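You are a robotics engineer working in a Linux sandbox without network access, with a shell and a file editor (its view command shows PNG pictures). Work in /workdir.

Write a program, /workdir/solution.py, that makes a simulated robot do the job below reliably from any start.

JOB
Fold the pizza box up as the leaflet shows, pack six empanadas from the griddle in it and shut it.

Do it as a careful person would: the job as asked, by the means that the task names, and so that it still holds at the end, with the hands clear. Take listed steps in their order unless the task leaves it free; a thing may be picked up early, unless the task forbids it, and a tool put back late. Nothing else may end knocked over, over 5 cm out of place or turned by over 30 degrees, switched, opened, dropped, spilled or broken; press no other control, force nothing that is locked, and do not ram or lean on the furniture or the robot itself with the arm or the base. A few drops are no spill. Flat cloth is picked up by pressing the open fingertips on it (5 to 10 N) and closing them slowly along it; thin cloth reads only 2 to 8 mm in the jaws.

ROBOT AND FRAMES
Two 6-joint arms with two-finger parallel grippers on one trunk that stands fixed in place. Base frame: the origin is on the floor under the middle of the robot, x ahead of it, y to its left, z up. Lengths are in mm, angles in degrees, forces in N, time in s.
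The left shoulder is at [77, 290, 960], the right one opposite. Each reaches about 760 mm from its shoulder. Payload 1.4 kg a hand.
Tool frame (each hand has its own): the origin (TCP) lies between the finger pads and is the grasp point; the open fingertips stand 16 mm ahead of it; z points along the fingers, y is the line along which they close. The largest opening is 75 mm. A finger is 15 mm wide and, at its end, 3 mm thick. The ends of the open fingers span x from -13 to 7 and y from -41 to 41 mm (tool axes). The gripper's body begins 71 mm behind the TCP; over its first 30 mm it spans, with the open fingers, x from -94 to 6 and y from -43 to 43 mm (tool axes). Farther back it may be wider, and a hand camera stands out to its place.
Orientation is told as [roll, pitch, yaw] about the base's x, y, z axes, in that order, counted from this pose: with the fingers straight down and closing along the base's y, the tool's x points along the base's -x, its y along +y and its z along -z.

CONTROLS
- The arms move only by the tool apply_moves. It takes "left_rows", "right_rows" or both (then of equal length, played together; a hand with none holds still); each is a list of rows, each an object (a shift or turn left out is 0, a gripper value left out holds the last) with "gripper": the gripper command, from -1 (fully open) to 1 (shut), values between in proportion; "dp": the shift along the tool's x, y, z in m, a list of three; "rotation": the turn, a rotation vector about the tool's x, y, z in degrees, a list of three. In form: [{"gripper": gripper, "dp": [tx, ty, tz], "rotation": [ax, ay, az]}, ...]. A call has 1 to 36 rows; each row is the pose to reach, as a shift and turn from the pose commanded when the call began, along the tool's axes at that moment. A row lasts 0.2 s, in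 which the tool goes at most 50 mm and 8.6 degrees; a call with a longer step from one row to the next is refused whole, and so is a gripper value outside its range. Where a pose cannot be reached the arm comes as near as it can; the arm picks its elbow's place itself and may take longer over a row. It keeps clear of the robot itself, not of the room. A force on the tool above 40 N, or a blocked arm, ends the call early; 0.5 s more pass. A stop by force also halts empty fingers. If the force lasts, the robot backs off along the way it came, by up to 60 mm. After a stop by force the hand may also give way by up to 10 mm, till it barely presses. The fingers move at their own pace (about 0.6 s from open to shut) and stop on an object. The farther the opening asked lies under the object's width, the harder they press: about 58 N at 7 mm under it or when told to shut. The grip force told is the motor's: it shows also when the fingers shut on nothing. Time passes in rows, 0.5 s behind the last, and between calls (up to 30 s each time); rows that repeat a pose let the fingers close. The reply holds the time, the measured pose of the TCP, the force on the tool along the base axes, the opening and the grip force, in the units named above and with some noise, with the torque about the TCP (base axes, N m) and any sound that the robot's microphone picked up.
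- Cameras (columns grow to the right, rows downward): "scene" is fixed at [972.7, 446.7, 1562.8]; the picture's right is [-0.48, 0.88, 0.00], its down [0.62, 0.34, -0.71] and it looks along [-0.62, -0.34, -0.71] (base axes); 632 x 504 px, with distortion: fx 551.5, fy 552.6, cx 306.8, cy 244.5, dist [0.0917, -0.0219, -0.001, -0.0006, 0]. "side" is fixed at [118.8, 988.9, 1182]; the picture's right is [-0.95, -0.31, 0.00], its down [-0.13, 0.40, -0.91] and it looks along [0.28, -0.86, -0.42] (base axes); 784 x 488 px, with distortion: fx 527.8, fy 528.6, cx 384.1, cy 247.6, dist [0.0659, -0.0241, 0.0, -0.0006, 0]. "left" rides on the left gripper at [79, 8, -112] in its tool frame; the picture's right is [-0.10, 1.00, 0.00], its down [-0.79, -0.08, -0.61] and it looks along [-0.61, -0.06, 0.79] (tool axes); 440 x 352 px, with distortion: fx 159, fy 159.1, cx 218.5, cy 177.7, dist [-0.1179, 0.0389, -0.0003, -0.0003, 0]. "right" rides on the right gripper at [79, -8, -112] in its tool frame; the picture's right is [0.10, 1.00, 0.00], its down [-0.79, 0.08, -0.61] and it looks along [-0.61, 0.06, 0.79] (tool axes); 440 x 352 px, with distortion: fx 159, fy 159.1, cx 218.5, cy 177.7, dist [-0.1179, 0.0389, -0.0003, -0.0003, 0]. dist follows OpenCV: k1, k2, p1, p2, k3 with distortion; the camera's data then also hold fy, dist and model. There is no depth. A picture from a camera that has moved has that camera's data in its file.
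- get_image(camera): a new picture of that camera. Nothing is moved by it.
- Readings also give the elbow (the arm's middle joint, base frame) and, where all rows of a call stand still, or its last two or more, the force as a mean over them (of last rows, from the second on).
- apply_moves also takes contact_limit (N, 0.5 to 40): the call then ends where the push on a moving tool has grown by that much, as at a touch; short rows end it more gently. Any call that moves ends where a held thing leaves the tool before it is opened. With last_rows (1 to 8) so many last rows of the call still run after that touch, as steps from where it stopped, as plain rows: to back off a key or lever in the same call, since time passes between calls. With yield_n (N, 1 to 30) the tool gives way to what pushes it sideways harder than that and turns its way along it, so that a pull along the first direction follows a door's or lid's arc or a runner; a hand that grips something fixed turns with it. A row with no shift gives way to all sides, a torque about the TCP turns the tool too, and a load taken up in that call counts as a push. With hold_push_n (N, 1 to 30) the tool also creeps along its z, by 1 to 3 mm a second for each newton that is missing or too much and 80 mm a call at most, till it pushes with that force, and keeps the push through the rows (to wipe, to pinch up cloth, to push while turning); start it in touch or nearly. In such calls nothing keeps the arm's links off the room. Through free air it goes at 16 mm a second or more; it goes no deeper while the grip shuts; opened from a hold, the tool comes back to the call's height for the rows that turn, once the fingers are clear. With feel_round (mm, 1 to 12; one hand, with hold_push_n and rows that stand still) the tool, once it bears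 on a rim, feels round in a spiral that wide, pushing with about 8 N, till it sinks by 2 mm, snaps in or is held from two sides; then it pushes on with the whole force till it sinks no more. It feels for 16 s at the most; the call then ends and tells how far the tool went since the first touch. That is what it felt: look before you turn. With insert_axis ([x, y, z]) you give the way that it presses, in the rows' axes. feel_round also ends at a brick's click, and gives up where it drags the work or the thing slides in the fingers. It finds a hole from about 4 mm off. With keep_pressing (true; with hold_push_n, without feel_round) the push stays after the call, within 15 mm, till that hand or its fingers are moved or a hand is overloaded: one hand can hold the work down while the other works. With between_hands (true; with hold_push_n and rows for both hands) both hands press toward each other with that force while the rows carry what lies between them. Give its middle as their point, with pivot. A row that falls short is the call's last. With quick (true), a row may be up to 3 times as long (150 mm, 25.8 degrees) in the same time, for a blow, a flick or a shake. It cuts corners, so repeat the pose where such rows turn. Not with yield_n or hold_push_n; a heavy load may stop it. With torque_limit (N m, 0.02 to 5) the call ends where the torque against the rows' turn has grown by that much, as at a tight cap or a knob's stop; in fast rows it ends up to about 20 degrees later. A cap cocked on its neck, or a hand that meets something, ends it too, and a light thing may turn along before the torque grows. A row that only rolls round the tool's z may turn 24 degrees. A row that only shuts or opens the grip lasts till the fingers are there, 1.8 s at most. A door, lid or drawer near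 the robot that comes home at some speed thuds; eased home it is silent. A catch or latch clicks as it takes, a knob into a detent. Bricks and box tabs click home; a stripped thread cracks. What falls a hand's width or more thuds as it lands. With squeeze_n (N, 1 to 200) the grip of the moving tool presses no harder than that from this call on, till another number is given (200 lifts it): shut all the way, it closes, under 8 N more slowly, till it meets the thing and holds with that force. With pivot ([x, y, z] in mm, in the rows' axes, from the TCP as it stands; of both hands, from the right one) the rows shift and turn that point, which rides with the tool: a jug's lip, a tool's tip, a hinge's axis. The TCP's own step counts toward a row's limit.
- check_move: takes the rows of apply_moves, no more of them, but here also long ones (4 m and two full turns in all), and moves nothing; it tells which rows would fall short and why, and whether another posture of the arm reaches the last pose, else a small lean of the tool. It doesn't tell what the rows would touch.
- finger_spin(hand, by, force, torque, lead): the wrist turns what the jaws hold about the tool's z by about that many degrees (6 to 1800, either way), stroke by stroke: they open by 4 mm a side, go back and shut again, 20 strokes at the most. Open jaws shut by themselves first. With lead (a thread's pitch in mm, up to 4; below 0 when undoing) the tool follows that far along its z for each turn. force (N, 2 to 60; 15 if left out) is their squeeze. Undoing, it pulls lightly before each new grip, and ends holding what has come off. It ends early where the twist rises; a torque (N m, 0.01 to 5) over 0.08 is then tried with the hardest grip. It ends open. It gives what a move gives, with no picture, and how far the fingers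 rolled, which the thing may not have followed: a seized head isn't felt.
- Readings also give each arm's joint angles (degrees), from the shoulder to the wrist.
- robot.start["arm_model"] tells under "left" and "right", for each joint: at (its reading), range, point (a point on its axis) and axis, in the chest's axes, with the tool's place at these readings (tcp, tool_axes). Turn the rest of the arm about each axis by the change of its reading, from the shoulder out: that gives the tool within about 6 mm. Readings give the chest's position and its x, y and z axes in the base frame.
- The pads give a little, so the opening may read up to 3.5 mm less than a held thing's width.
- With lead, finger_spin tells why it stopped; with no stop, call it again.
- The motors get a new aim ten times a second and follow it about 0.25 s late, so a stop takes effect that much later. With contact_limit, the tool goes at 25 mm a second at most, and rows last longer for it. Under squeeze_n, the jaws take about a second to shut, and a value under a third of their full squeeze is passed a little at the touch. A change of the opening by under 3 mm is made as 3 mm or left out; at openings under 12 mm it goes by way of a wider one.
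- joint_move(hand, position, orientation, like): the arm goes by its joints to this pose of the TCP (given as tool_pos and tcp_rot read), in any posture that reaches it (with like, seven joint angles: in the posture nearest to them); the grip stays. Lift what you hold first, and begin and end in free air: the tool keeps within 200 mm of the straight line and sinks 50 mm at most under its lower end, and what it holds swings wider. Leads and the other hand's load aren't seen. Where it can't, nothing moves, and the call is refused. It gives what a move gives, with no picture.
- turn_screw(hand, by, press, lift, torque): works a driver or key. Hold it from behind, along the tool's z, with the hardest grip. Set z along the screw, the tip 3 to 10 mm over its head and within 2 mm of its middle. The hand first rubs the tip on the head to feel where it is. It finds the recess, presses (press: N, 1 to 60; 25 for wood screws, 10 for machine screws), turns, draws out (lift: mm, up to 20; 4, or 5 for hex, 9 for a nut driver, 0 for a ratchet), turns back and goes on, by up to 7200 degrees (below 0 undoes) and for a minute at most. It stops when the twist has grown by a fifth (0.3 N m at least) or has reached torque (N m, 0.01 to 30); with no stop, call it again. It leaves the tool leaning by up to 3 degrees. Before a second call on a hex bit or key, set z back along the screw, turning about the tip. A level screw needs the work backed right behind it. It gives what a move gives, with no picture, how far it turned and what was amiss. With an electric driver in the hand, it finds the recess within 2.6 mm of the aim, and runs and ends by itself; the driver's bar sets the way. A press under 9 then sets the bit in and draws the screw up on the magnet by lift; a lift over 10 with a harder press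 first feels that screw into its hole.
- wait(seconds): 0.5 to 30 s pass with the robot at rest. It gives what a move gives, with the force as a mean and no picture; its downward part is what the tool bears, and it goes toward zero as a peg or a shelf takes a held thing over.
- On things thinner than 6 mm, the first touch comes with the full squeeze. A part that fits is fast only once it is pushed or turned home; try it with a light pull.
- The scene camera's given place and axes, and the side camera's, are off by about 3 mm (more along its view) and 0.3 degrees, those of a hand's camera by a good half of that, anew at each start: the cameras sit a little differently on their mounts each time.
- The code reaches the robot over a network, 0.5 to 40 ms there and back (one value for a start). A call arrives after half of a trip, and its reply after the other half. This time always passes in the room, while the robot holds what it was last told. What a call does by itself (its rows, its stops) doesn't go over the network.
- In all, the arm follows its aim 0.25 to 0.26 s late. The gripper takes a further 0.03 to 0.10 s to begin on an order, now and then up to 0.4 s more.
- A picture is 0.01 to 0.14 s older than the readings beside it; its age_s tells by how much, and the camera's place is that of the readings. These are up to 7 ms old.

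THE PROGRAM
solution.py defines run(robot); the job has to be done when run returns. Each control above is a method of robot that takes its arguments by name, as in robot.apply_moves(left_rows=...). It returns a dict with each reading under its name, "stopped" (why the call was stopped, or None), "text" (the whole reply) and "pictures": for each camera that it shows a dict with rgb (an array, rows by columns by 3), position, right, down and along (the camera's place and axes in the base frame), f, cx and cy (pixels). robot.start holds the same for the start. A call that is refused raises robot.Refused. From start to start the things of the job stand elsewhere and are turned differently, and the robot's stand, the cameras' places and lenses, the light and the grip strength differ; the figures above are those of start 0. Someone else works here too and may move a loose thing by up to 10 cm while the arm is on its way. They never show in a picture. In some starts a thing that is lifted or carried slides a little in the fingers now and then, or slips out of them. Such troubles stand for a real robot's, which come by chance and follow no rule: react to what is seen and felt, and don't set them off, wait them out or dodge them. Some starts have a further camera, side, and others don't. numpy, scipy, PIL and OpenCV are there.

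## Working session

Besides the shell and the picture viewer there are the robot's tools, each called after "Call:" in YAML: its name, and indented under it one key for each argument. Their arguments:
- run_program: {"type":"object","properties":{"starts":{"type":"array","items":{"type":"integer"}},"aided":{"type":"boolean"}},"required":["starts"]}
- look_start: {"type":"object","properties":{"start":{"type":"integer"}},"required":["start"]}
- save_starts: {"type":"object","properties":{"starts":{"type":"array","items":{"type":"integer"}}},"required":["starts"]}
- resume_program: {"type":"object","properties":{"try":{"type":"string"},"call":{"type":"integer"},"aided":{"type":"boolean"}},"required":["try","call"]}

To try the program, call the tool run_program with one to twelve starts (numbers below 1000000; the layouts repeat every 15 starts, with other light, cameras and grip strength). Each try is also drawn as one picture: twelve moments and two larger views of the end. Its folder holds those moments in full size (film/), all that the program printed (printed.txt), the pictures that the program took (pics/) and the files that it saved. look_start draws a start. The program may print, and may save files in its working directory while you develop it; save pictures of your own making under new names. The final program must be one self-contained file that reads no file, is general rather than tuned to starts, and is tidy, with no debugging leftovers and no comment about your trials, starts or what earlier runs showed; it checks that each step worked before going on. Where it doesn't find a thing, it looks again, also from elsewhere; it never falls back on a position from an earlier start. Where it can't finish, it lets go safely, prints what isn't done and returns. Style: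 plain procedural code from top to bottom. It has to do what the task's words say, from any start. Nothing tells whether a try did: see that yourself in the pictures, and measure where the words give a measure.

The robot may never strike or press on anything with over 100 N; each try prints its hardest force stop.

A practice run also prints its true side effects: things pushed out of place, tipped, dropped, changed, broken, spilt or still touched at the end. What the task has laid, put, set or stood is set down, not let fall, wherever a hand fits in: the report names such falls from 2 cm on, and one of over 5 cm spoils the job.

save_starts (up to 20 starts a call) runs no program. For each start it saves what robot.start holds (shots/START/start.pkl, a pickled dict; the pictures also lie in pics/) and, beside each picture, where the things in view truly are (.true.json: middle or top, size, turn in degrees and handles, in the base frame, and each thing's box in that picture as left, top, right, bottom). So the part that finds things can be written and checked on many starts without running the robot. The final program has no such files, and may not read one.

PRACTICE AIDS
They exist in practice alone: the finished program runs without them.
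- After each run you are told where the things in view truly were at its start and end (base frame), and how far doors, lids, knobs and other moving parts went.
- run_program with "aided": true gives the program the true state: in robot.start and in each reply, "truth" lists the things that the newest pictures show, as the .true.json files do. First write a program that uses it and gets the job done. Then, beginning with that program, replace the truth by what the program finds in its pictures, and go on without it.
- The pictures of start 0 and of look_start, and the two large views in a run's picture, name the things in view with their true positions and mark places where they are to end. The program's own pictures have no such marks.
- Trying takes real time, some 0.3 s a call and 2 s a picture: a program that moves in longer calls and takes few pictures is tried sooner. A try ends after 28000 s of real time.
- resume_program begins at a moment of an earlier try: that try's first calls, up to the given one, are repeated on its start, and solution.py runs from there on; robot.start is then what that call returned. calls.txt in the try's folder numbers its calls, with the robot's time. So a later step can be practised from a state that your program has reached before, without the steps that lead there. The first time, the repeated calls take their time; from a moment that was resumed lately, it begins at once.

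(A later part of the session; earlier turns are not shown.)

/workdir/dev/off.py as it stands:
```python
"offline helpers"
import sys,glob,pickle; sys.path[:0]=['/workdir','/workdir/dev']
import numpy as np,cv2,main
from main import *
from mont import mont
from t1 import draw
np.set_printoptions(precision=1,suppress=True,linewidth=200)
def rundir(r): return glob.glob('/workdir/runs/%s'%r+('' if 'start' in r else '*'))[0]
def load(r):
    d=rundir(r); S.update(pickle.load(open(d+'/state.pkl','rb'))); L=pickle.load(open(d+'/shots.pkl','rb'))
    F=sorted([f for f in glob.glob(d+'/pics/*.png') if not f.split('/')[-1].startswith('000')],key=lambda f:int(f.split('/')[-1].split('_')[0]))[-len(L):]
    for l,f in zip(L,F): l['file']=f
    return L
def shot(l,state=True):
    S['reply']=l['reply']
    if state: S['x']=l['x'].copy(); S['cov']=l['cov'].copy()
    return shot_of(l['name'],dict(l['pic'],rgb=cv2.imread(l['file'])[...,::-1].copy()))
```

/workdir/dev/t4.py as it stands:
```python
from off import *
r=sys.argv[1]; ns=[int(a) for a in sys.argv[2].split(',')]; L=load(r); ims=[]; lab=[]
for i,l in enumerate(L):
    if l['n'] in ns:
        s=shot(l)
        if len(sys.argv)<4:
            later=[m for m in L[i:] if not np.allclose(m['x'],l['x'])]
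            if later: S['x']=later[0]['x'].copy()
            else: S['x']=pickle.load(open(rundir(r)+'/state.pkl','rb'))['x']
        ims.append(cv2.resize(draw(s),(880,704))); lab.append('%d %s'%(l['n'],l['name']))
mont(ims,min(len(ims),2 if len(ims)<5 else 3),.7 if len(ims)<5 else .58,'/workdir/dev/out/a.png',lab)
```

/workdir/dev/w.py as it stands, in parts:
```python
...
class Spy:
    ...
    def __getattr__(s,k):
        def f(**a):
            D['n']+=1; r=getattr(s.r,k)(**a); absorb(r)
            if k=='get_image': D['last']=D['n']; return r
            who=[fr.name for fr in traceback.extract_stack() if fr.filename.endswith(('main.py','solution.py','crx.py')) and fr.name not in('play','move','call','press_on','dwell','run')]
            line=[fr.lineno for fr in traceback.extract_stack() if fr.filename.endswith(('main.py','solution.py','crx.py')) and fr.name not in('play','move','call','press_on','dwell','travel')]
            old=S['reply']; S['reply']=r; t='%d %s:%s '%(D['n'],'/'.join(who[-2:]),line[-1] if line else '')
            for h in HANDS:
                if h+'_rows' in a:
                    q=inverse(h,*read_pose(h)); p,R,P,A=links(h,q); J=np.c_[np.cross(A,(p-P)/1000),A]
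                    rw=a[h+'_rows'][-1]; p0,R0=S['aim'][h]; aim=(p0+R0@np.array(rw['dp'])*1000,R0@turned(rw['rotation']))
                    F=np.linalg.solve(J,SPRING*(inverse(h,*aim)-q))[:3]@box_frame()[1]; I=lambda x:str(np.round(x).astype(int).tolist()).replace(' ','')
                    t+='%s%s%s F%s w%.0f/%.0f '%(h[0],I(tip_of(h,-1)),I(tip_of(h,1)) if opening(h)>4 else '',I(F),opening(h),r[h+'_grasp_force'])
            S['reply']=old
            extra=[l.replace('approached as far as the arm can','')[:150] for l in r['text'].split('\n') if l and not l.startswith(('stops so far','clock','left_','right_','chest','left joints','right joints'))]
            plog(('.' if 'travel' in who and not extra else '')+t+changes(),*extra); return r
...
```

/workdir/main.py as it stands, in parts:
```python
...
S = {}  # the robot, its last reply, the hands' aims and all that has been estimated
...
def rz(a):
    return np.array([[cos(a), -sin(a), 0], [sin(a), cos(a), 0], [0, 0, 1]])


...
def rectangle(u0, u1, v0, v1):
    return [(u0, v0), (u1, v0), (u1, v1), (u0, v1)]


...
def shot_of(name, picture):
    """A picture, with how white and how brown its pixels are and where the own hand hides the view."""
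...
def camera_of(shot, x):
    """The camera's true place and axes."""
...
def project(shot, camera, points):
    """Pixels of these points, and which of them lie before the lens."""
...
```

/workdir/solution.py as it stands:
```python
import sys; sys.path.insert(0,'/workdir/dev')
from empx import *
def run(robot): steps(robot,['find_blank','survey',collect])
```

Call:
run_program:
  starts: [16,22,24,25,29,35]
  aided: true

```text
start 16: the program ran to its end; ended at 74 s after 54 calls; force stops 0; side effects: wj empanada6 is still touched; picture: runs/102_start16/film.png
truly, at the start (base frame, mm): pizza box middle [460.0, 87.0, 741.0], turned 2.0 degrees; empanada middle [479.0, -252.0, 757.0], turned -151.0 degrees; pizza box inside top [460.0, 88.0, 743.0], turned 2.0 degrees; empanada middle [510.0, -324.0, 757.0], turned -160.0 degrees; empanada middle [384.0, -292.0, 757.0], turned -159.0 degrees; empanada middle [415.0, -364.0, 757.0], turned -152.0 degrees; empanada middle [574.0, -211.0, 757.0], turned -162.0 degrees; empanada middle [605.0, -283.0, 757.0], turned -153.0 degrees; pizza box left front ear middle [336.0, -44.0, 741.0], turned to -0.0 degrees (shut 90.0, open 0.0); pizza box left side middle [333.0, 83.0, 741.0], turned to 0.0 degrees (shut 90.0, open 0.0); pizza box front wall middle [463.0, -40.0, 741.0], turned to -0.0 degrees (shut 90.0, open 0.0); pizza box wall top middle [464.0, -69.0, 741.0], turned to -0.0 degrees (shut 90.0, open 0.0); pizza box inner wall middle [465.0, -98.0, 741.0], turned to 0.0 degrees (shut 90.0, open 0.0); griddle middle [494.0, -286.0, 745.0], turned 113.0 degrees; pizza box left back ear middle [329.0, 210.0, 741.0], turned to 0.0 degrees (shut 90.0, open 0.0); sponge middle [310.0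, -640.0, 836.0], turned 0.0 degrees
truly, at the end (base frame, mm): pizza box middle [460.0, 87.0, 741.0], turned 2.0 degrees; empanada middle [479.0, -252.0, 757.0], turned -151.0 degrees; pizza box inside top [460.0, 88.0, 743.0], turned 2.0 degrees; empanada middle [510.0, -324.0, 757.0], turned -160.0 degrees; empanada middle [384.0, -291.0, 757.0], turned -159.0 degrees; empanada middle [415.0, -364.0, 757.0], turned -152.0 degrees; empanada middle [574.0, -211.0, 757.0], turned -162.0 degrees; empanada middle [605.0, -283.0, 757.0], turned -153.0 degrees; griddle middle [494.0, -286.0, 745.0], turned 113.0 degrees; pizza box inner wall middle [465.0, -98.0, 741.0], turned to 0.0 degrees (shut 90.0, open 0.0); pizza box wall top middle [464.0, -69.0, 741.0], turned to -0.0 degrees (shut 90.0, open 0.0); pizza box left front ear middle [336.0, -44.0, 741.0], turned to -0.0 degrees (shut 90.0, open 0.0); pizza box front wall middle [463.0, -40.0, 741.0], turned to -0.0 degrees (shut 90.0, open 0.0); pizza box left lid wing middle [336.0, 336.0, 741.0], turned to 0.0 degrees (shut 90.0, open 0.0); pizza box lid flap middle [450.0, 453.0, 741.0], turned to 0.0 degrees (shut 90.0, open 0.0); pizza box lid middle [453.0, 336.0, 741.0], turned to 0.0 degrees (shut 90.0, open 0.0)
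truly, parts that move: pizza box left front ear turns from 90 (shut) to 0 (open) degrees: -0 at the start, -0 to -0 on the way, -0 at the end; pizza box left side turns from 90 (shut) to 0 (open) degrees: 0 at the start, 0 to 0 on the way, 0 at the end; pizza box front wall turns from 90 (shut) to 0 (open) degrees: -0 at the start, -0 to -0 on the way, -0 at the end; pizza box wall top turns from 90 (shut) to 0 (open) degrees: -0 at the start, -0 to -0 on the way, -0 at the end; pizza box inner wall turns from 90 (shut) to 0 (open) degrees: 0 at the start, 0 to 0 on the way, 0 at the end; pizza box left back ear turns from 90 (shut) to 0 (open) degrees: 0 at the start, 0 to 0 on the way, 0 at the end; pizza box back wall turns from 90 (shut) to 0 (open) degrees: -0 at the start, -0 to -0 on the way, -0 at the end; pizza box right side turns from 90 (shut) to 0 (open) degrees: 0 at the start, 0 to 0 on the way, 0 at the end
FAILED 'dp'

start 22: the program ran to its end; ended at 75 s after 52 calls; force stops 0; side effects: wj empanada5 is still touched; picture: runs/102_start22/film.png
truly, at the start (base frame, mm): pizza box middle [421.0, 233.0, 741.0], turned -3.0 degrees; empanada middle [461.0, -321.0, 757.0], turned 119.0 degrees; pizza box inside top [422.0, 235.0, 743.0], turned -3.0 degrees; empanada middle [375.0, -134.0, 757.0], turned 120.0 degrees; empanada middle [445.0, -101.0, 757.0], turned 113.0 degrees; empanada middle [532.0, -288.0, 757.0], turned 110.0 degrees; empanada middle [489.0, -195.0, 757.0], turned 121.0 degrees; empanada middle [418.0, -228.0, 757.0], turned 112.0 degrees; pizza box left front ear middle [287.0, 113.0, 741.0], turned to -0.0 degrees (shut 90.0, open 0.0); griddle middle [455.0, -211.0, 745.0], turned 25.0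 degrees; pizza box wall top middle [412.0, 77.0, 741.0], turned to -0.0 degrees (shut 90.0, open 0.0); pizza box inner wall middle [410.0, 49.0, 741.0], turned to -0.0 degrees (shut 90.0, open 0.0); pizza box front wall middle [414.0, 106.0, 741.0], turned to -0.0 degrees (shut 90.0, open 0.0); pizza box left side middle [295.0, 241.0, 741.0], turned to 0.0 degrees (shut 90.0, open 0.0); sponge middle [310.0, -540.0, 836.0], turned 0.0 degrees; pizza box right front ear middle [541.0, 98.0, 741.0], turned to -0.0 degrees (shut 90.0, open 0.0)
truly, at the end (base frame, mm): pizza box middle [421.0, 233.0, 741.0], turned -3.0 degrees; empanada middle [461.0, -321.0, 757.0], turned 119.0 degrees; pizza box inside top [422.0, 235.0, 743.0], turned -3.0 degrees; empanada middle [378.0, -133.0, 757.0], turned 120.0 degrees; empanada middle [445.0, -101.0, 757.0], turned 113.0 degrees; empanada middle [532.0, -288.0, 757.0], turned 110.0 degrees; empanada middle [489.0, -195.0, 757.0], turned 121.0 degrees; empanada middle [418.0, -228.0, 757.0], turned 112.0 degrees; griddle middle [455.0, -211.0, 745.0], turned 25.0 degrees; pizza box inner wall middle [410.0, 49.0, 741.0], turned to -0.0 degrees (shut 90.0, open 0.0); pizza box wall top middle [412.0, 77.0, 741.0], turned to -0.0 degrees (shut 90.0, open 0.0); pizza box front wall middle [414.0, 106.0, 741.0], turned to -0.0 degrees (shut 90.0, open 0.0); pizza box left lid wing middle [320.0, 492.0, 741.0], turned to 0.0 degrees (shut 90.0, open 0.0); pizza box left back ear middle [302.0, 367.0, 741.0], turned to 0.0 degrees (shut 90.0, open 0.0); pizza box left front ear middle [287.0, 113.0, 741.0], turned to -0.0 degrees (shut 90.0, open 0.0); pizza box right front ear middle [541.0, 98.0, 741.0], turned to -0.0 degrees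 (shut 90.0, open 0.0)
truly, parts that move: pizza box left front ear turns from 90 (shut) to 0 (open) degrees: -0 at the start, -0 to -0 on the way, -0 at the end; pizza box wall top turns from 90 (shut) to 0 (open) degrees: -0 at the start, -0 to -0 on the way, -0 at the end; pizza box inner wall turns from 90 (shut) to 0 (open) degrees: -0 at the start, -0 to -0 on the way, -0 at the end; pizza box front wall turns from 90 (shut) to 0 (open) degrees: -0 at the start, -0 to -0 on the way, -0 at the end; pizza box left side turns from 90 (shut) to 0 (open) degrees: 0 at the start, 0 to 0 on the way, 0 at the end; pizza box right front ear turns from 90 (shut) to 0 (open) degrees: -0 at the start, -0 to -0 on the way, -0 at the end; pizza box back wall turns from 90 (shut) to 0 (open) degrees: -0 at the start, -0 to -0 on the way, -0 at the end; pizza box right side turns from 90 (shut) to 0 (open) degrees: 0 at the start, 0 to 0 on the way, 0 at the end
FAILED 'dp'

start 24: the program ran to its end; ended at 80 s after 56 calls; force stops 0; side effects: wj empanada5 broken; picture: runs/102_start24/film.png
truly, at the start (base frame, mm): pizza box middle [411.0, 106.0, 741.0], turned -20.0 degrees; empanada middle [531.0, -257.0, 757.0], turned 174.0 degrees; pizza box inside top [412.0, 108.0, 743.0], turned -20.0 degrees; empanada middle [634.0, -263.0, 757.0], turned -179.0 degrees; empanada middle [428.0, -252.0, 757.0], turned -178.0 degrees; empanada middle [432.0, -174.0, 757.0], turned 175.0 degrees; empanada middle [535.0, -180.0, 757.0], turned -177.0 degrees; empanada middle [638.0, -185.0, 757.0], turned 172.0 degrees; pizza box left front ear middle [248.0, 31.0, 741.0], turned to -0.0 degrees (shut 90.0, open 0.0); pizza box left side middle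 [292.0, 151.0, 741.0], turned to 0.0 degrees (shut 90.0, open 0.0); pizza box front wall middle [367.0, -13.0, 741.0], turned to -0.0 degrees (shut 90.0, open 0.0); pizza box wall top middle [357.0, -40.0, 741.0], turned to -0.0 degrees (shut 90.0, open 0.0); pizza box inner wall middle [347.0, -67.0, 741.0], turned to 0.0 degrees (shut 90.0, open 0.0); pizza box left back ear middle [336.0, 269.0, 741.0], turned to 0.0 degrees (shut 90.0, open 0.0); pizza box right front ear middle [486.0, -57.0, 741.0], turned to -0.0 degrees (shut 90.0, open 0.0); pizza box back wall middle [455.0, 226.0, 741.0], turned to -0.0 degrees (shut 90.0, open 0.0)
truly, at the end (base frame, mm): pizza box middle [411.0, 106.0, 741.0], turned -20.0 degrees; empanada middle [531.0, -257.0, 757.0], turned 174.0 degrees; pizza box inside top [412.0, 108.0, 743.0], turned -20.0 degrees; empanada middle [634.0, -263.0, 757.0], turned -179.0 degrees; empanada middle [428.0, -246.0, 757.0], turned -177.0 degrees; empanada middle [432.0, -174.0, 757.0], turned 175.0 degrees; empanada middle [535.0, -180.0, 757.0], turned -177.0 degrees; empanada middle [638.0, -185.0, 757.0], turned 172.0 degrees; griddle middle [533.0, -217.0, 745.0], turned 87.0 degrees; pizza box right front ear middle [486.0, -57.0, 741.0], turned to -0.0 degrees (shut 90.0, open 0.0); pizza box inner wall middle [347.0, -67.0, 741.0], turned to 0.0 degrees (shut 90.0, open 0.0); pizza box wall top middle [357.0, -40.0, 741.0], turned to -0.0 degrees (shut 90.0, open 0.0); pizza box front wall middle [367.0, -13.0, 741.0], turned to -0.0 degrees (shut 90.0, open 0.0); pizza box left lid wing middle [389.0, 384.0, 741.0], turned to 0.0 degrees (shut 90.0, open 0.0); pizza box left back ear middle [336.0, 269.0, 741.0], turned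 to 0.0 degrees (shut 90.0, open 0.0); pizza box right side middle [530.0, 62.0, 741.0], turned to 0.0 degrees (shut 90.0, open 0.0)
truly, parts that move: pizza box left front ear turns from 90 (shut) to 0 (open) degrees: -0 at the start, -0 to -0 on the way, -0 at the end; pizza box left side turns from 90 (shut) to 0 (open) degrees: 0 at the start, 0 to 0 on the way, 0 at the end; pizza box front wall turns from 90 (shut) to 0 (open) degrees: -0 at the start, -0 to -0 on the way, -0 at the end; pizza box wall top turns from 90 (shut) to 0 (open) degrees: -0 at the start, -0 to -0 on the way, -0 at the end; pizza box inner wall turns from 90 (shut) to 0 (open) degrees: 0 at the start, 0 to 0 on the way, 0 at the end; pizza box left back ear turns from 90 (shut) to 0 (open) degrees: 0 at the start, 0 to 0 on the way, 0 at the end; pizza box right front ear turns from 90 (shut) to 0 (open) degrees: -0 at the start, -0 to -0 on the way, -0 at the end; pizza box back wall turns from 90 (shut) to 0 (open) degrees: -0 at the start, -0 to -0 on the way, -0 at the end
FAILED 'dp'

start 25: the program ran to its end; ended at 78 s after 56 calls; force stops 0; side effects: wj empanada1 is still touched; picture: runs/102_start25/film.png
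truly, at the start (base frame, mm): pizza box middle [428.0, 163.0, 741.0], turned -3.0 degrees; empanada middle [453.0, -306.0, 757.0], turned -1.0 degrees; pizza box inside top [428.0, 165.0, 743.0], turned -3.0 degrees; empanada middle [448.0, -228.0, 757.0], turned 8.0 degrees; empanada middle [551.0, -221.0, 757.0], turned 1.0 degrees; empanada middle [659.0, -293.0, 757.0], turned 2.0 degrees; empanada middle [556.0, -299.0, 757.0], turned 10.0 degrees; empanada middle [654.0, -215.0, 757.0], turned 9.0 degrees; pizza box left front ear middle [296.0, 42.0, 741.0], turned to -0.0 degrees (shut 90.0, open 0.0); pizza box left side middle [301.0, 169.0, 741.0], turned to 0.0 degrees (shut 90.0, open 0.0); pizza box front wall middle [422.0, 36.0, 741.0], turned to -0.0 degrees (shut 90.0, open 0.0); pizza box wall top middle [421.0, 7.0, 741.0], turned to -0.0 degrees (shut 90.0, open 0.0); pizza box inner wall middle [420.0, -21.0, 741.0], turned to 0.0 degrees (shut 90.0, open 0.0); pizza box left back ear middle [307.0, 296.0, 741.0], turned to 0.0 degrees (shut 90.0, open 0.0); pizza box right front ear middle [549.0, 30.0, 741.0], turned to -0.0 degrees (shut 90.0, open 0.0); pizza box back wall middle [434.0, 290.0, 741.0], turned to -0.0 degrees (shut 90.0, open 0.0)
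truly, at the end (base frame, mm): pizza box middle [428.0, 163.0, 741.0], turned -3.0 degrees; empanada middle [453.0, -306.0, 757.0], turned -1.0 degrees; pizza box inside top [428.0, 165.0, 743.0], turned -3.0 degrees; empanada middle [448.0, -227.0, 758.0], turned 7.0 degrees; empanada middle [551.0, -221.0, 757.0], turned 1.0 degrees; empanada middle [659.0, -293.0, 757.0], turned 2.0 degrees; empanada middle [556.0, -299.0, 757.0], turned 10.0 degrees; empanada middle [654.0, -215.0, 757.0], turned 9.0 degrees; griddle middle [554.0, -262.0, 745.0], turned -86.0 degrees; pizza box inner wall middle [420.0, -21.0, 741.0], turned to 0.0 degrees (shut 90.0, open 0.0); pizza box wall top middle [421.0, 7.0, 741.0], turned to -0.0 degrees (shut 90.0, open 0.0); pizza box left lid wing middle [323.0, 421.0, 741.0], turned to 0.0 degrees (shut 90.0, open 0.0); pizza box front wall middle [422.0, 36.0, 741.0], turned to -0.0 degrees (shut 90.0, open 0.0); pizza box right front ear middle [549.0, 30.0, 741.0], turned to -0.0 degrees (shut 90.0, open 0.0); pizza box left back ear middle [307.0, 296.0, 741.0], turned to 0.0 degrees (shut 90.0, open 0.0); pizza box lid middle [440.0, 412.0, 741.0], turned to 0.0 degrees (shut 90.0, open 0.0)
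truly, parts that move: pizza box left front ear turns from 90 (shut) to 0 (open) degrees: -0 at the start, -0 to -0 on the way, -0 at the end; pizza box left side turns from 90 (shut) to 0 (open) degrees: 0 at the start, 0 to 0 on the way, 0 at the end; pizza box front wall turns from 90 (shut) to 0 (open) degrees: -0 at the start, -0 to -0 on the way, -0 at the end; pizza box wall top turns from 90 (shut) to 0 (open) degrees: -0 at the start, -0 to -0 on the way, -0 at the end; pizza box inner wall turns from 90 (shut) to 0 (open) degrees: 0 at the start, 0 to 0 on the way, 0 at the end; pizza box left back ear turns from 90 (shut) to 0 (open) degrees: 0 at the start, 0 to 0 on the way, 0 at the end; pizza box right front ear turns from 90 (shut) to 0 (open) degrees: -0 at the start, -0 to -0 on the way, -0 at the end; pizza box back wall turns from 90 (shut) to 0 (open) degrees: -0 at the start, -0 to -0 on the way, -0 at the end
FAILED 'dp'

start 29: the program ran to its end; ended at 76 s after 56 calls; force stops 0; side effects: wj empanada2 is still touched; picture: runs/102_start29/film.png
truly, at the start (base frame, mm): pizza box middle [398.0, 209.0, 741.0], turned 14.0 degrees; empanada middle [624.0, -249.0, 757.0], turned -19.0 degrees; pizza box inside top [398.0, 211.0, 743.0], turned 14.0 degrees; empanada middle [549.0, -144.0, 757.0], turned -20.0 degrees; empanada middle [526.0, -219.0, 757.0], turned -11.0 degrees; empanada middle [647.0, -175.0, 757.0], turned -12.0 degrees; empanada middle [428.0, -188.0, 757.0], turned -22.0 degrees; empanada middle [451.0, -114.0, 757.0], turned -13.0 degrees; sponge middle [310.0, -540.0, 836.0], turned 0.0 degrees; pastry ball middle [310.0, -670.0, 836.0], turned 83.0 degrees; pastry ball middle [380.0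, -670.0, 836.0], turned 41.0 degrees; pizza box left front ear middle [306.0, 55.0, 741.0], turned to -0.0 degrees (shut 90.0, open 0.0); pizza box left side middle [275.0, 178.0, 741.0], turned to 0.0 degrees (shut 90.0, open 0.0); pestle middle [190.0, -750.0, 890.0], turned 0.0 degrees; pizza box front wall middle [429.0, 86.0, 741.0], turned to -0.0 degrees (shut 90.0, open 0.0); pizza box wall top middle [436.0, 58.0, 741.0], turned to -0.0 degrees (shut 90.0, open 0.0)
truly, at the end (base frame, mm): pizza box middle [398.0, 209.0, 741.0], turned 14.0 degrees; empanada middle [624.0, -249.0, 757.0], turned -19.0 degrees; pizza box inside top [398.0, 211.0, 743.0], turned 14.0 degrees; empanada middle [549.0, -144.0, 757.0], turned -20.0 degrees; empanada middle [526.0, -219.0, 757.0], turned -11.0 degrees; empanada middle [647.0, -175.0, 757.0], turned -12.0 degrees; empanada middle [428.0, -186.0, 757.0], turned -22.0 degrees; empanada middle [451.0, -114.0, 757.0], turned -13.0 degrees; griddle middle [537.0, -183.0, 745.0], turned -107.0 degrees; pizza box inner wall middle [443.0, 30.0, 741.0], turned to -0.0 degrees (shut 90.0, open 0.0); pizza box wall top middle [436.0, 58.0, 741.0], turned to -0.0 degrees (shut 90.0, open 0.0); pizza box left lid wing middle [223.0, 426.0, 741.0], turned to 0.0 degrees (shut 90.0, open 0.0); pizza box lid middle [338.0, 451.0, 741.0], turned to -0.0 degrees (shut 90.0, open 0.0); pizza box left front ear middle [306.0, 55.0, 741.0], turned to -0.0 degrees (shut 90.0, open 0.0); pizza box front wall middle [429.0, 86.0, 741.0], turned to -0.0 degrees (shut 90.0, open 0.0); pizza box lid flap middle [309.0, 565.0, 741.0], turned to 0.0 degrees (shut 90.0, open 0.0)
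truly, parts that move: pizza box left front ear turns from 90 (shut) to 0 (open) degrees: -0 at the start, -0 to -0 on the way, -0 at the end; pizza box left side turns from 90 (shut) to 0 (open) degrees: 0 at the start, 0 to 0 on the way, 0 at the end; pizza box front wall turns from 90 (shut) to 0 (open) degrees: -0 at the start, -0 to -0 on the way, -0 at the end; pizza box wall top turns from 90 (shut) to 0 (open) degrees: -0 at the start, -0 to -0 on the way, -0 at the end; pizza box inner wall turns from 90 (shut) to 0 (open) degrees: -0 at the start, -0 to -0 on the way, -0 at the end; pizza box right side turns from 90 (shut) to 0 (open) degrees: 0 at the start, 0 to 0 on the way, 0 at the end; pizza box back wall turns from 90 (shut) to 0 (open) degrees: -0 at the start, -0 to -0 on the way, -0 at the end; pizza box right front ear turns from 90 (shut) to 0 (open) degrees: -0 at the start, -0 to -0 on the way, -0 at the end
FAILED 'dp'

start 35: the program ran to its end; ended at 78 s after 58 calls; force stops 0; side effects: wj empanada5 is still touched; picture: runs/102_start35/film.png
truly, at the start (base frame, mm): pizza box middle [398.0, 165.0, 741.0], turned -4.0 degrees; empanada middle [352.0, -120.0, 757.0], turned 154.0 degrees; pizza box inside top [398.0, 167.0, 743.0], turned -4.0 degrees; empanada middle [507.0, -276.0, 757.0], turned 160.0 degrees; empanada middle [446.0, -163.0, 757.0], turned 162.0 degrees; empanada middle [539.0, -205.0, 757.0], turned 151.0 degrees; empanada middle [413.0, -234.0, 757.0], turned 153.0 degrees; empanada middle [320.0, -191.0, 757.0], turned 161.0 degrees; sponge middle [210.0, -540.0, 836.0], turned 0.0 degrees; pastry ball middle [280.0, -670.0, 836.0], turned 41.0 degrees; pastry ball middle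 [210.0, -670.0, 836.0], turned 83.0 degrees; pizza box left front ear middle [261.0, 48.0, 741.0], turned to -0.0 degrees (shut 90.0, open 0.0); pizza box left side middle [271.0, 175.0, 741.0], turned to 0.0 degrees (shut 90.0, open 0.0); pizza box front wall middle [388.0, 38.0, 741.0], turned to -0.0 degrees (shut 90.0, open 0.0); pizza box wall top middle [385.0, 9.0, 741.0], turned to -0.0 degrees (shut 90.0, open 0.0); pizza box inner wall middle [383.0, -19.0, 741.0], turned to -0.0 degrees (shut 90.0, open 0.0)
truly, at the end (base frame, mm): pizza box middle [398.0, 165.0, 741.0], turned -4.0 degrees; empanada middle [352.0, -120.0, 757.0], turned 154.0 degrees; pizza box inside top [398.0, 167.0, 743.0], turned -4.0 degrees; empanada middle [507.0, -276.0, 757.0], turned 160.0 degrees; empanada middle [446.0, -163.0, 757.0], turned 162.0 degrees; empanada middle [539.0, -205.0, 757.0], turned 151.0 degrees; empanada middle [413.0, -234.0, 757.0], turned 153.0 degrees; empanada middle [319.0, -194.0, 757.0], turned 160.0 degrees; griddle middle [430.0, -197.0, 745.0], turned 66.0 degrees; pizza box inner wall middle [383.0, -19.0, 741.0], turned to -0.0 degrees (shut 90.0, open 0.0); pizza box wall top middle [385.0, 9.0, 741.0], turned to -0.0 degrees (shut 90.0, open 0.0); pizza box front wall middle [388.0, 38.0, 741.0], turned to -0.0 degrees (shut 90.0, open 0.0); pizza box left lid wing middle [300.0, 426.0, 741.0], turned to 0.0 degrees (shut 90.0, open 0.0); pizza box left front ear middle [261.0, 48.0, 741.0], turned to -0.0 degrees (shut 90.0, open 0.0); pizza box left back ear middle [281.0, 301.0, 741.0], turned to 0.0 degrees (shut 90.0, open 0.0); pizza box lid middle [417.0, 413.0, 741.0], turned to 0.0 degrees (shut 90.0, open 0.0)
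truly, parts that move: pizza box left front ear turns from 90 (shut) to 0 (open) degrees: -0 at the start, -0 to -0 on the way, -0 at the end; pizza box left side turns from 90 (shut) to 0 (open) degrees: 0 at the start, 0 to 0 on the way, 0 at the end; pizza box front wall turns from 90 (shut) to 0 (open) degrees: -0 at the start, -0 to -0 on the way, -0 at the end; pizza box wall top turns from 90 (shut) to 0 (open) degrees: -0 at the start, -0 to -0 on the way, -0 at the end; pizza box inner wall turns from 90 (shut) to 0 (open) degrees: -0 at the start, -0 to -0 on the way, -0 at the end; pizza box right side turns from 90 (shut) to 0 (open) degrees: 0 at the start, 0 to 0 on the way, 0 at the end; pizza box back wall turns from 90 (shut) to 0 (open) degrees: -0 at the start, -0 to -0 on the way, -0 at the end; pizza box right front ear turns from 90 (shut) to 0 (open) degrees: -0 at the start, -0 to -0 on the way, -0 at the end
FAILED 'dp'
```

```bash
cd /workdir; sed -i "s/np.array(rw\['dp'\])/np.array(rw.get('dp',[0,0,0]))/; s/turned(rw\['rotation'\])/turned(rw.get('rotation',[0,0,0]))/" dev/w.py; tail -5 runs/102_start24/calls.txt | cut -c1-250; for s in 24 25 22; do tail -22 runs/102_start$s/log.txt | grep -E "pick|collect|>>"| cut -c1-150 | tail -7; done; cat dry; wc dev/dry*.py
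```

```text
52 75.5 s apply_moves
53 76.6 s apply_moves
54 76.6 s get_image
55 78.2 s apply_moves
56 80.0 s apply_moves
== pick [ 428. -252.  757.] room 42 pitch 30 h 2
>> END t80/99 box 406,102,-21 err [-5. -4. -1.]  
== pick [ 448. -228.  757.] room 50 pitch 30 h 8
>> END t78/93 box 430,164,-3 err [2. 1. 0.]  
== pick [ 375. -134.  757.] room 19 pitch 30 h 300
>> END t74/89 box 419,235,-4 err [-2.  2. -1.]  
#!/usr/bin/env python3
"dry RUN MARK step... : run steps against a perfect mock; report reach, arm gap, shelf, and travel through card"
import sys,os,pickle,glob,traceback,collections; sys.path[:0]=['/workdir','/workdir/dev']; os.chdir('/workdir/dev/out')
import numpy as np, main, clear
from main import *
from builtins import print
np.set_printoptions(precision=0,suppress=True,linewidth=200)
d=pickle.load(open(glob.glob('/workdir/runs/%s*/mark_%s.pkl'%(sys.argv[1],sys.argv[2]))[0],'rb')); S.update(d['S'])
P=dict(S['aim']); Wd={'left':75.,'right':75.}; bad=collections.OrderedDict(); T=[0,0,0]
def where(): return '/'.join('%s:%d'%(f.name,f.lineno) for f in traceback.extract_stack() if f.filename.endswith('main.py') and f.name not in('play','move','call','press_on','aim_at'))[-70:]
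def note(kind,v,extra=''):
    k=(where(),kind)
    if k not in bad or v<bad[k][0]: bad[k]=(v,extra)
def rep():
    r=dict(stopped=None,text='I heard: click, click' if 'seat_tabs' in where() else '',clock=0)
    for h,(p,R) in P.items(): r.update({h+'_tool_pos':p,h+'_tcp_rot':Rotation.from_matrix(R@FINGERS_DOWN).as_euler('xyz',degrees=True),h+'_gripper_width':Wd[h],h+'_grasp_force':3})
    return r
def handpts(h):
    p,R=true_pose(h,*P[h]); w=Wd[h]/2
    F=np.vstack([main.FINGERS+[0,s*w,16] for s in(-1,1)]+[[[x,y,z] for x in(-94,-45,6) for y in(-43,0,43) for z in(-71,-101)],[[95,y,-112] for y in(-20,20)]])
    return p+F@R.T
class Mock:
    def apply_moves(s,**k):
        P0=dict(P); n=max(len(k.get(h+'_rows',[])) for h in P0); T[0]+=1; T[1]+=n*.2+.5
        for i in range(n):
            for h in P0:
                if h+'_rows' in k:
                    r=k[h+'_rows'][i]; p,R=P0[h]; old=P[h]; P[h]=(p+R@r['dp']*1000,R@turned(r['rotation']))
                    assert np.linalg.norm(old[0]-P[h][0])<50 and np.linalg.norm(turn_of(old[1].T@P[h][1]))<8.6,where()
                    if 'gripper' in r: Wd[h]=(Wd[h] if 'crack' in where() else 8 if 'lock' in where() else 2.5 if Wd[h]>1 and 'travel' not in where() else 0) if r['gripper']==1 else 37.5*(1-r['gripper'])
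                    q=inverse(h,*P[h])
                    if room(q)<1: note('room '+h,room(q),q)
                    if 'travel' in where():
                        X=handpts(h)
                        if X[:,2].min()<S['x'][2]+35: note('low '+h,X[:,2].min()-S['x'][2])
                        for name,(A,t) in panel_frames(S['x']).items():
                            pl=SLABS[name][0]; dd=(((X-t)@A)@pl[:,:3].T-pl[:,3]).max(1).min()
                            if dd<10: note('card %s %s'%(h,name),dd)
            b=[clear.balls(h,*P[h]) for h in P0]; g=clear.gap(*b); sh=min(map(clear.shelf,b))
            if g<28: note('gap',g,[to_box(P[h][0]) for h in P0])
            if sh<15: note('shelf',sh,[P[h][0] for h in P0])
        return rep()
    Refused=KeyError
    def joint_move(s,**k): return rep()
    def wait(s,seconds): T[1]+=seconds; return rep()
S['robot']=Mock(); S['reply']=rep()
_lag=main.lag_for
def lag_for(hand,q,F,M):
    l=_lag(hand,q,F,M)
    if room(q+l)<0: note('loaded room '+hand,room(q+l),q+l)
    return 0*l
main.lag_for=lag_for
def look(hand,views,loose={},reach=0):
    for v in views:
        if reaches(hand,v): travel(hand,v); T[2]+=1
        else: note('view unreachable',0,joints_for(hand,v)[0])
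main.look=look; main.calibrate=lambda h,v: look(h,list(v))
def seta(n,a): S['x'][CREASE[n]]=a
def after(name,g):
    if not hasattr(main,name): return
    f=getattr(main,name)
    def w(*a,**k): r=f(*a,**k); g(*a,**k); return r
    setattr(main,name,w)
after('crack',lambda f: seta(f['name'],12)); after('squeeze',lambda f,top: seta(f['name'],92 if 'wing' in f['name'] else 82))
after('raise_flap',lambda f,goal,roll,s: seta(f['name'],(56 if 'flap' in f['name'] else 72) if s else 35))
after('sweep_ear',lambda h,s,e,*a: seta(SIDE_NAME[s]+EAR_NAME[e],93)); after('crease_front',lambda: seta('front wall',8))
after('roll_front',lambda: seta('front wall',90))
exec(open('/workdir/dev/dry_more.py').read())
for a in sys.argv[3:]:
    try: exec(a,vars(main)) if not a.isidentifier() else getattr(main,a)()
    except Trouble as e: print('TROUBLE',e,traceback.format_exc()[-500:]); break
    print(a,'calls %d, %.0f s, pictures %d'%tuple(T),'box',S['x'][[0,1,3]])
for (w,k),(v,e) in bad.items(): print(w,k,'%.0f'%v,e)
0 0 0 dev/dry_more.py
```

View /workdir/runs/102_start24/film.png

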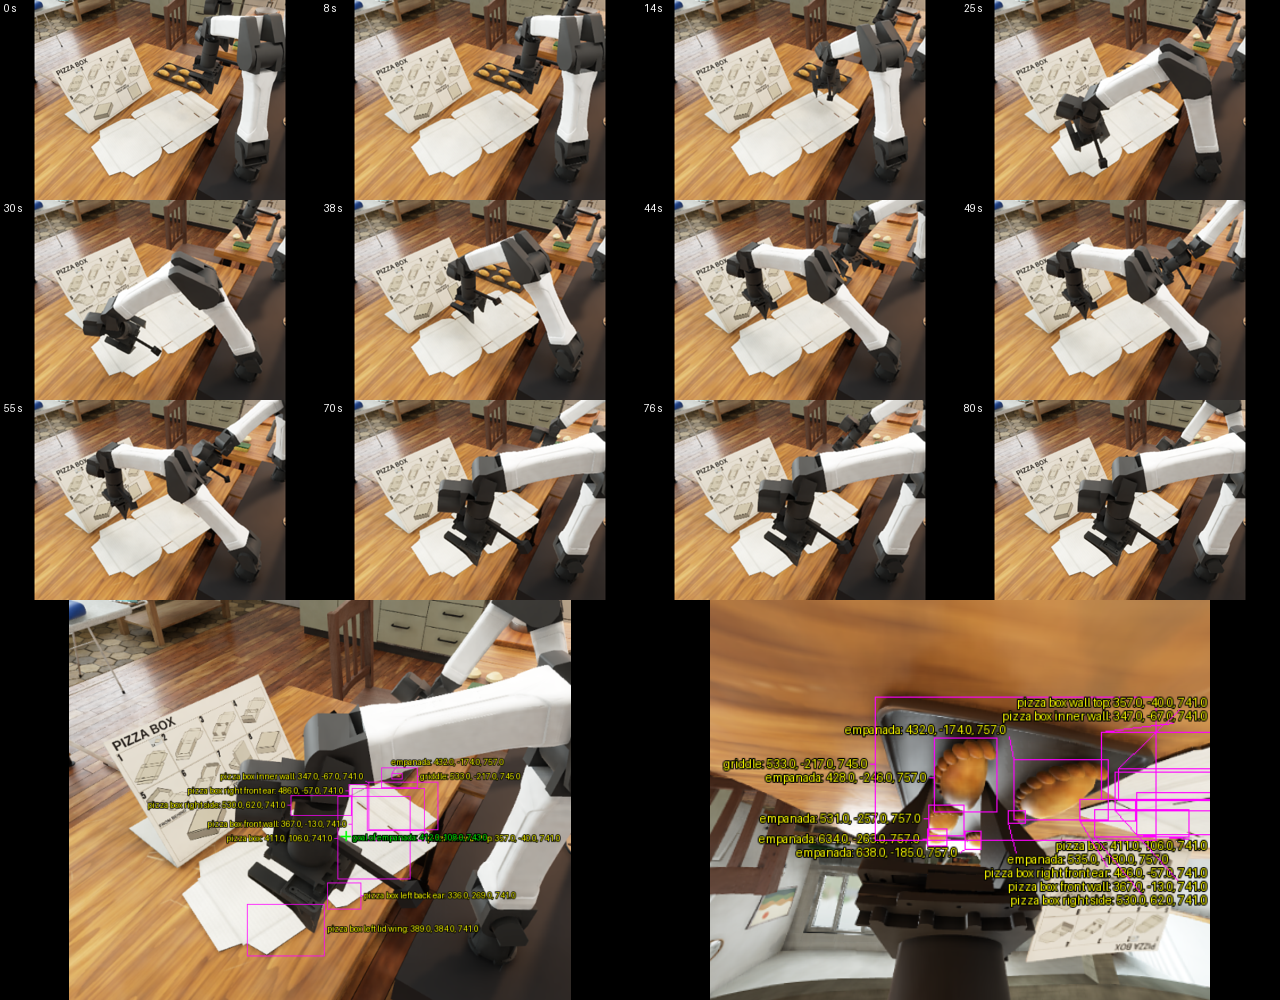

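```bash
cd /workdir; cat > dev/ld.py <<'E'
import sys,glob,pickle; sys.path.insert(0,'/workdir')
import main
from main import *
np.set_printoptions(precision=1,suppress=True,linewidth=200)
def shots(run,name=None):
    for d in sorted(glob.glob('/workdir/runs/%s*/'%run)):
        for s in pickle.load(open(d+'shots.pkl','rb')):
            if name and s['name']!=name: continue
            f=glob.glob(d+'pics/%03d_%s.png'%(s['n'],s['name']))
            if not f: continue
            def get(s=s,f=f):
                S.update(x=s['x'].copy(),cov=s['cov'].copy(),reply=s['reply'])
                return shot_of(s['name'],dict(s['pic'],rgb=cv2.imread(f[0])[...,::-1]))
            yield d.split('/')[-2],s,get
E
python3 - <<'E'
import sys; sys.path.insert(0,'/workdir/dev')
from ld import *
by={}
for d,s,get in shots('102','right'): by.setdefault(d,[]).append((s,get))
rows=[]
g=np.stack(np.meshgrid(np.arange(-60,60,.8),np.arange(-40,40,.8)),-1)
for d,L in by.items():
    row=[]
    for s,get in L[-3:]:
        sh=get(); off=s['x'][:2]-s['truth']['box'][:2]
        es=sorted([t for t in s['T'] if t['name']=='empanada'],key=lambda t:t['centre'][0])
        for t in (es[0],es[-1]) if s is not L[-1][0] else es[:1]*1+es[1:2]:
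            P=g@rz(t['yaw'])[:2,:2].T+t['centre'][:2]+off; P=np.dstack([P,np.full(P.shape[:2],s['x'][2]+10)])
            px,_=project(sh,camera_of(sh,S['x']),P); im=cv2.remap(sh['rgb'],px.astype(np.float32),None,cv2.INTER_LINEAR).astype(np.uint8)
            cv2.rectangle(im,(int(75-41.5/.8),int(50-21.5/.8)),(int(75+41.5/.8),int(50+21.5/.8)),(0,255,255),1); row.append(im)
    rows.append(np.hstack(row))
cv2.imwrite('/workdir/pics/e.png',cv2.resize(np.vstack(rows)[...,::-1],None,fx=1.3,fy=1.3))
E
```

```text
(no output)
```

View /workdir/pics/e.png

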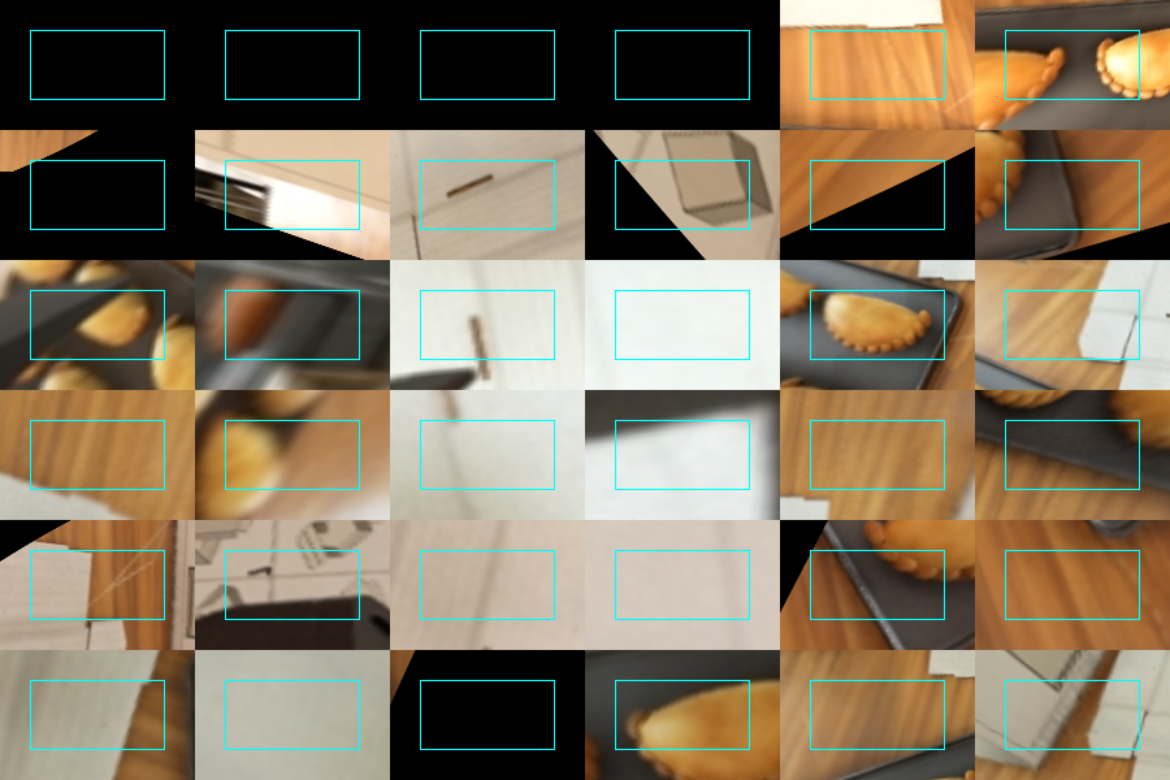

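```bash
cd /workdir; ls runs/102_start24/pics | grep png | tr '\n' ' '; python3 -c "
import pickle
print([(s['n'],s['name']) for s in pickle.load(open('runs/102_start24/shots.pkl','rb'))])"; grep -n "pics" dev/t4.py
```

```text
000_left.png 000_right.png 000_scene.png 000_side.png 004_left.png 006_left.png 009_left.png 011_left.png 014_left.png 016_left.png 019_left.png 021_left.png 024_left.png 026_left.png 028_left.png 031_left.png 035_right.png 037_right.png 040_right.png 042_right.png 045_right.png 047_right.png 049_right.png 052_right.png 054_right.png 056_right.png 060_right.png 062_right.png 066_right.png [(3, 'left'), (5, 'left'), (7, 'left'), (9, 'left'), (11, 'left'), (13, 'left'), (15, 'left'), (17, 'left'), (19, 'left'), (21, 'left'), (23, 'left'), (25, 'left'), (28, 'right'), (30, 'right'), (32, 'right'), (34, 'right'), (36, 'right'), (38, 'right'), (40, 'right'), (42, 'right'), (44, 'right'), (46, 'right'), (49, 'right'), (51, 'right'), (54, 'right')]
```

```bash
cd /workdir; python3 - <<'E'
s=open('dev/ld.py').read()
s=s.replace("        for s in pickle.load(open(d+'shots.pkl','rb')):\n","        L=pickle.load(open(d+'shots.pkl','rb')); F=sorted(glob.glob(d+'pics/*.png'),key=lambda f:int(f.split('/')[-1].split('_')[0]))[-len(L):]\n        for s,f in zip(L,F):\n            f=[f]; assert f[0].endswith(s['name']+'.png')\n").replace("            f=glob.glob(d+'pics/%03d_%s.png'%(s['n'],s['name']))\n            if not f: continue\n","")
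open('dev/ld.py','w').write(s)
E
cat > /tmp/c.py <<'E'
import sys; sys.path.insert(0,'/workdir/dev')
from ld import *
by={}
for d,s,get in shots('102','right'): by.setdefault(d,[]).append((s,get))
rows=[]
g=np.stack(np.meshgrid(np.arange(-60,60,.8),np.arange(-40,40,.8)),-1)
for d,L in by.items():
    row=[]
    for s,get in L[-3:]:
        sh=get(); off=s['x'][:2]-s['truth']['box'][:2]
        es=sorted([t for t in s['T'] if t['name']=='empanada'],key=lambda t:t['centre'][0])
        for t in (es[0],es[-1]) if s is not L[-1][0] else es[:1]*1+es[1:2]:
            P=g@rz(t['yaw'])[:2,:2].T+t['centre'][:2]+off; P=np.dstack([P,np.full(P.shape[:2],s['x'][2]+10)])
            px,_=project(sh,camera_of(sh,S['x']),P); im=cv2.remap(sh['rgb'],px.astype(np.float32),None,cv2.INTER_LINEAR).astype(np.uint8)
            cv2.rectangle(im,(int(75-41.5/.8),int(50-21.5/.8)),(int(75+41.5/.8),int(50+21.5/.8)),(0,255,255),1); row.append(im)
    rows.append(np.hstack(row))
cv2.imwrite('/workdir/pics/e.png',cv2.resize(np.vstack(rows)[...,::-1],None,fx=1.3,fy=1.3))
E
python3 /tmp/c.py
```

```text
(no output)
```

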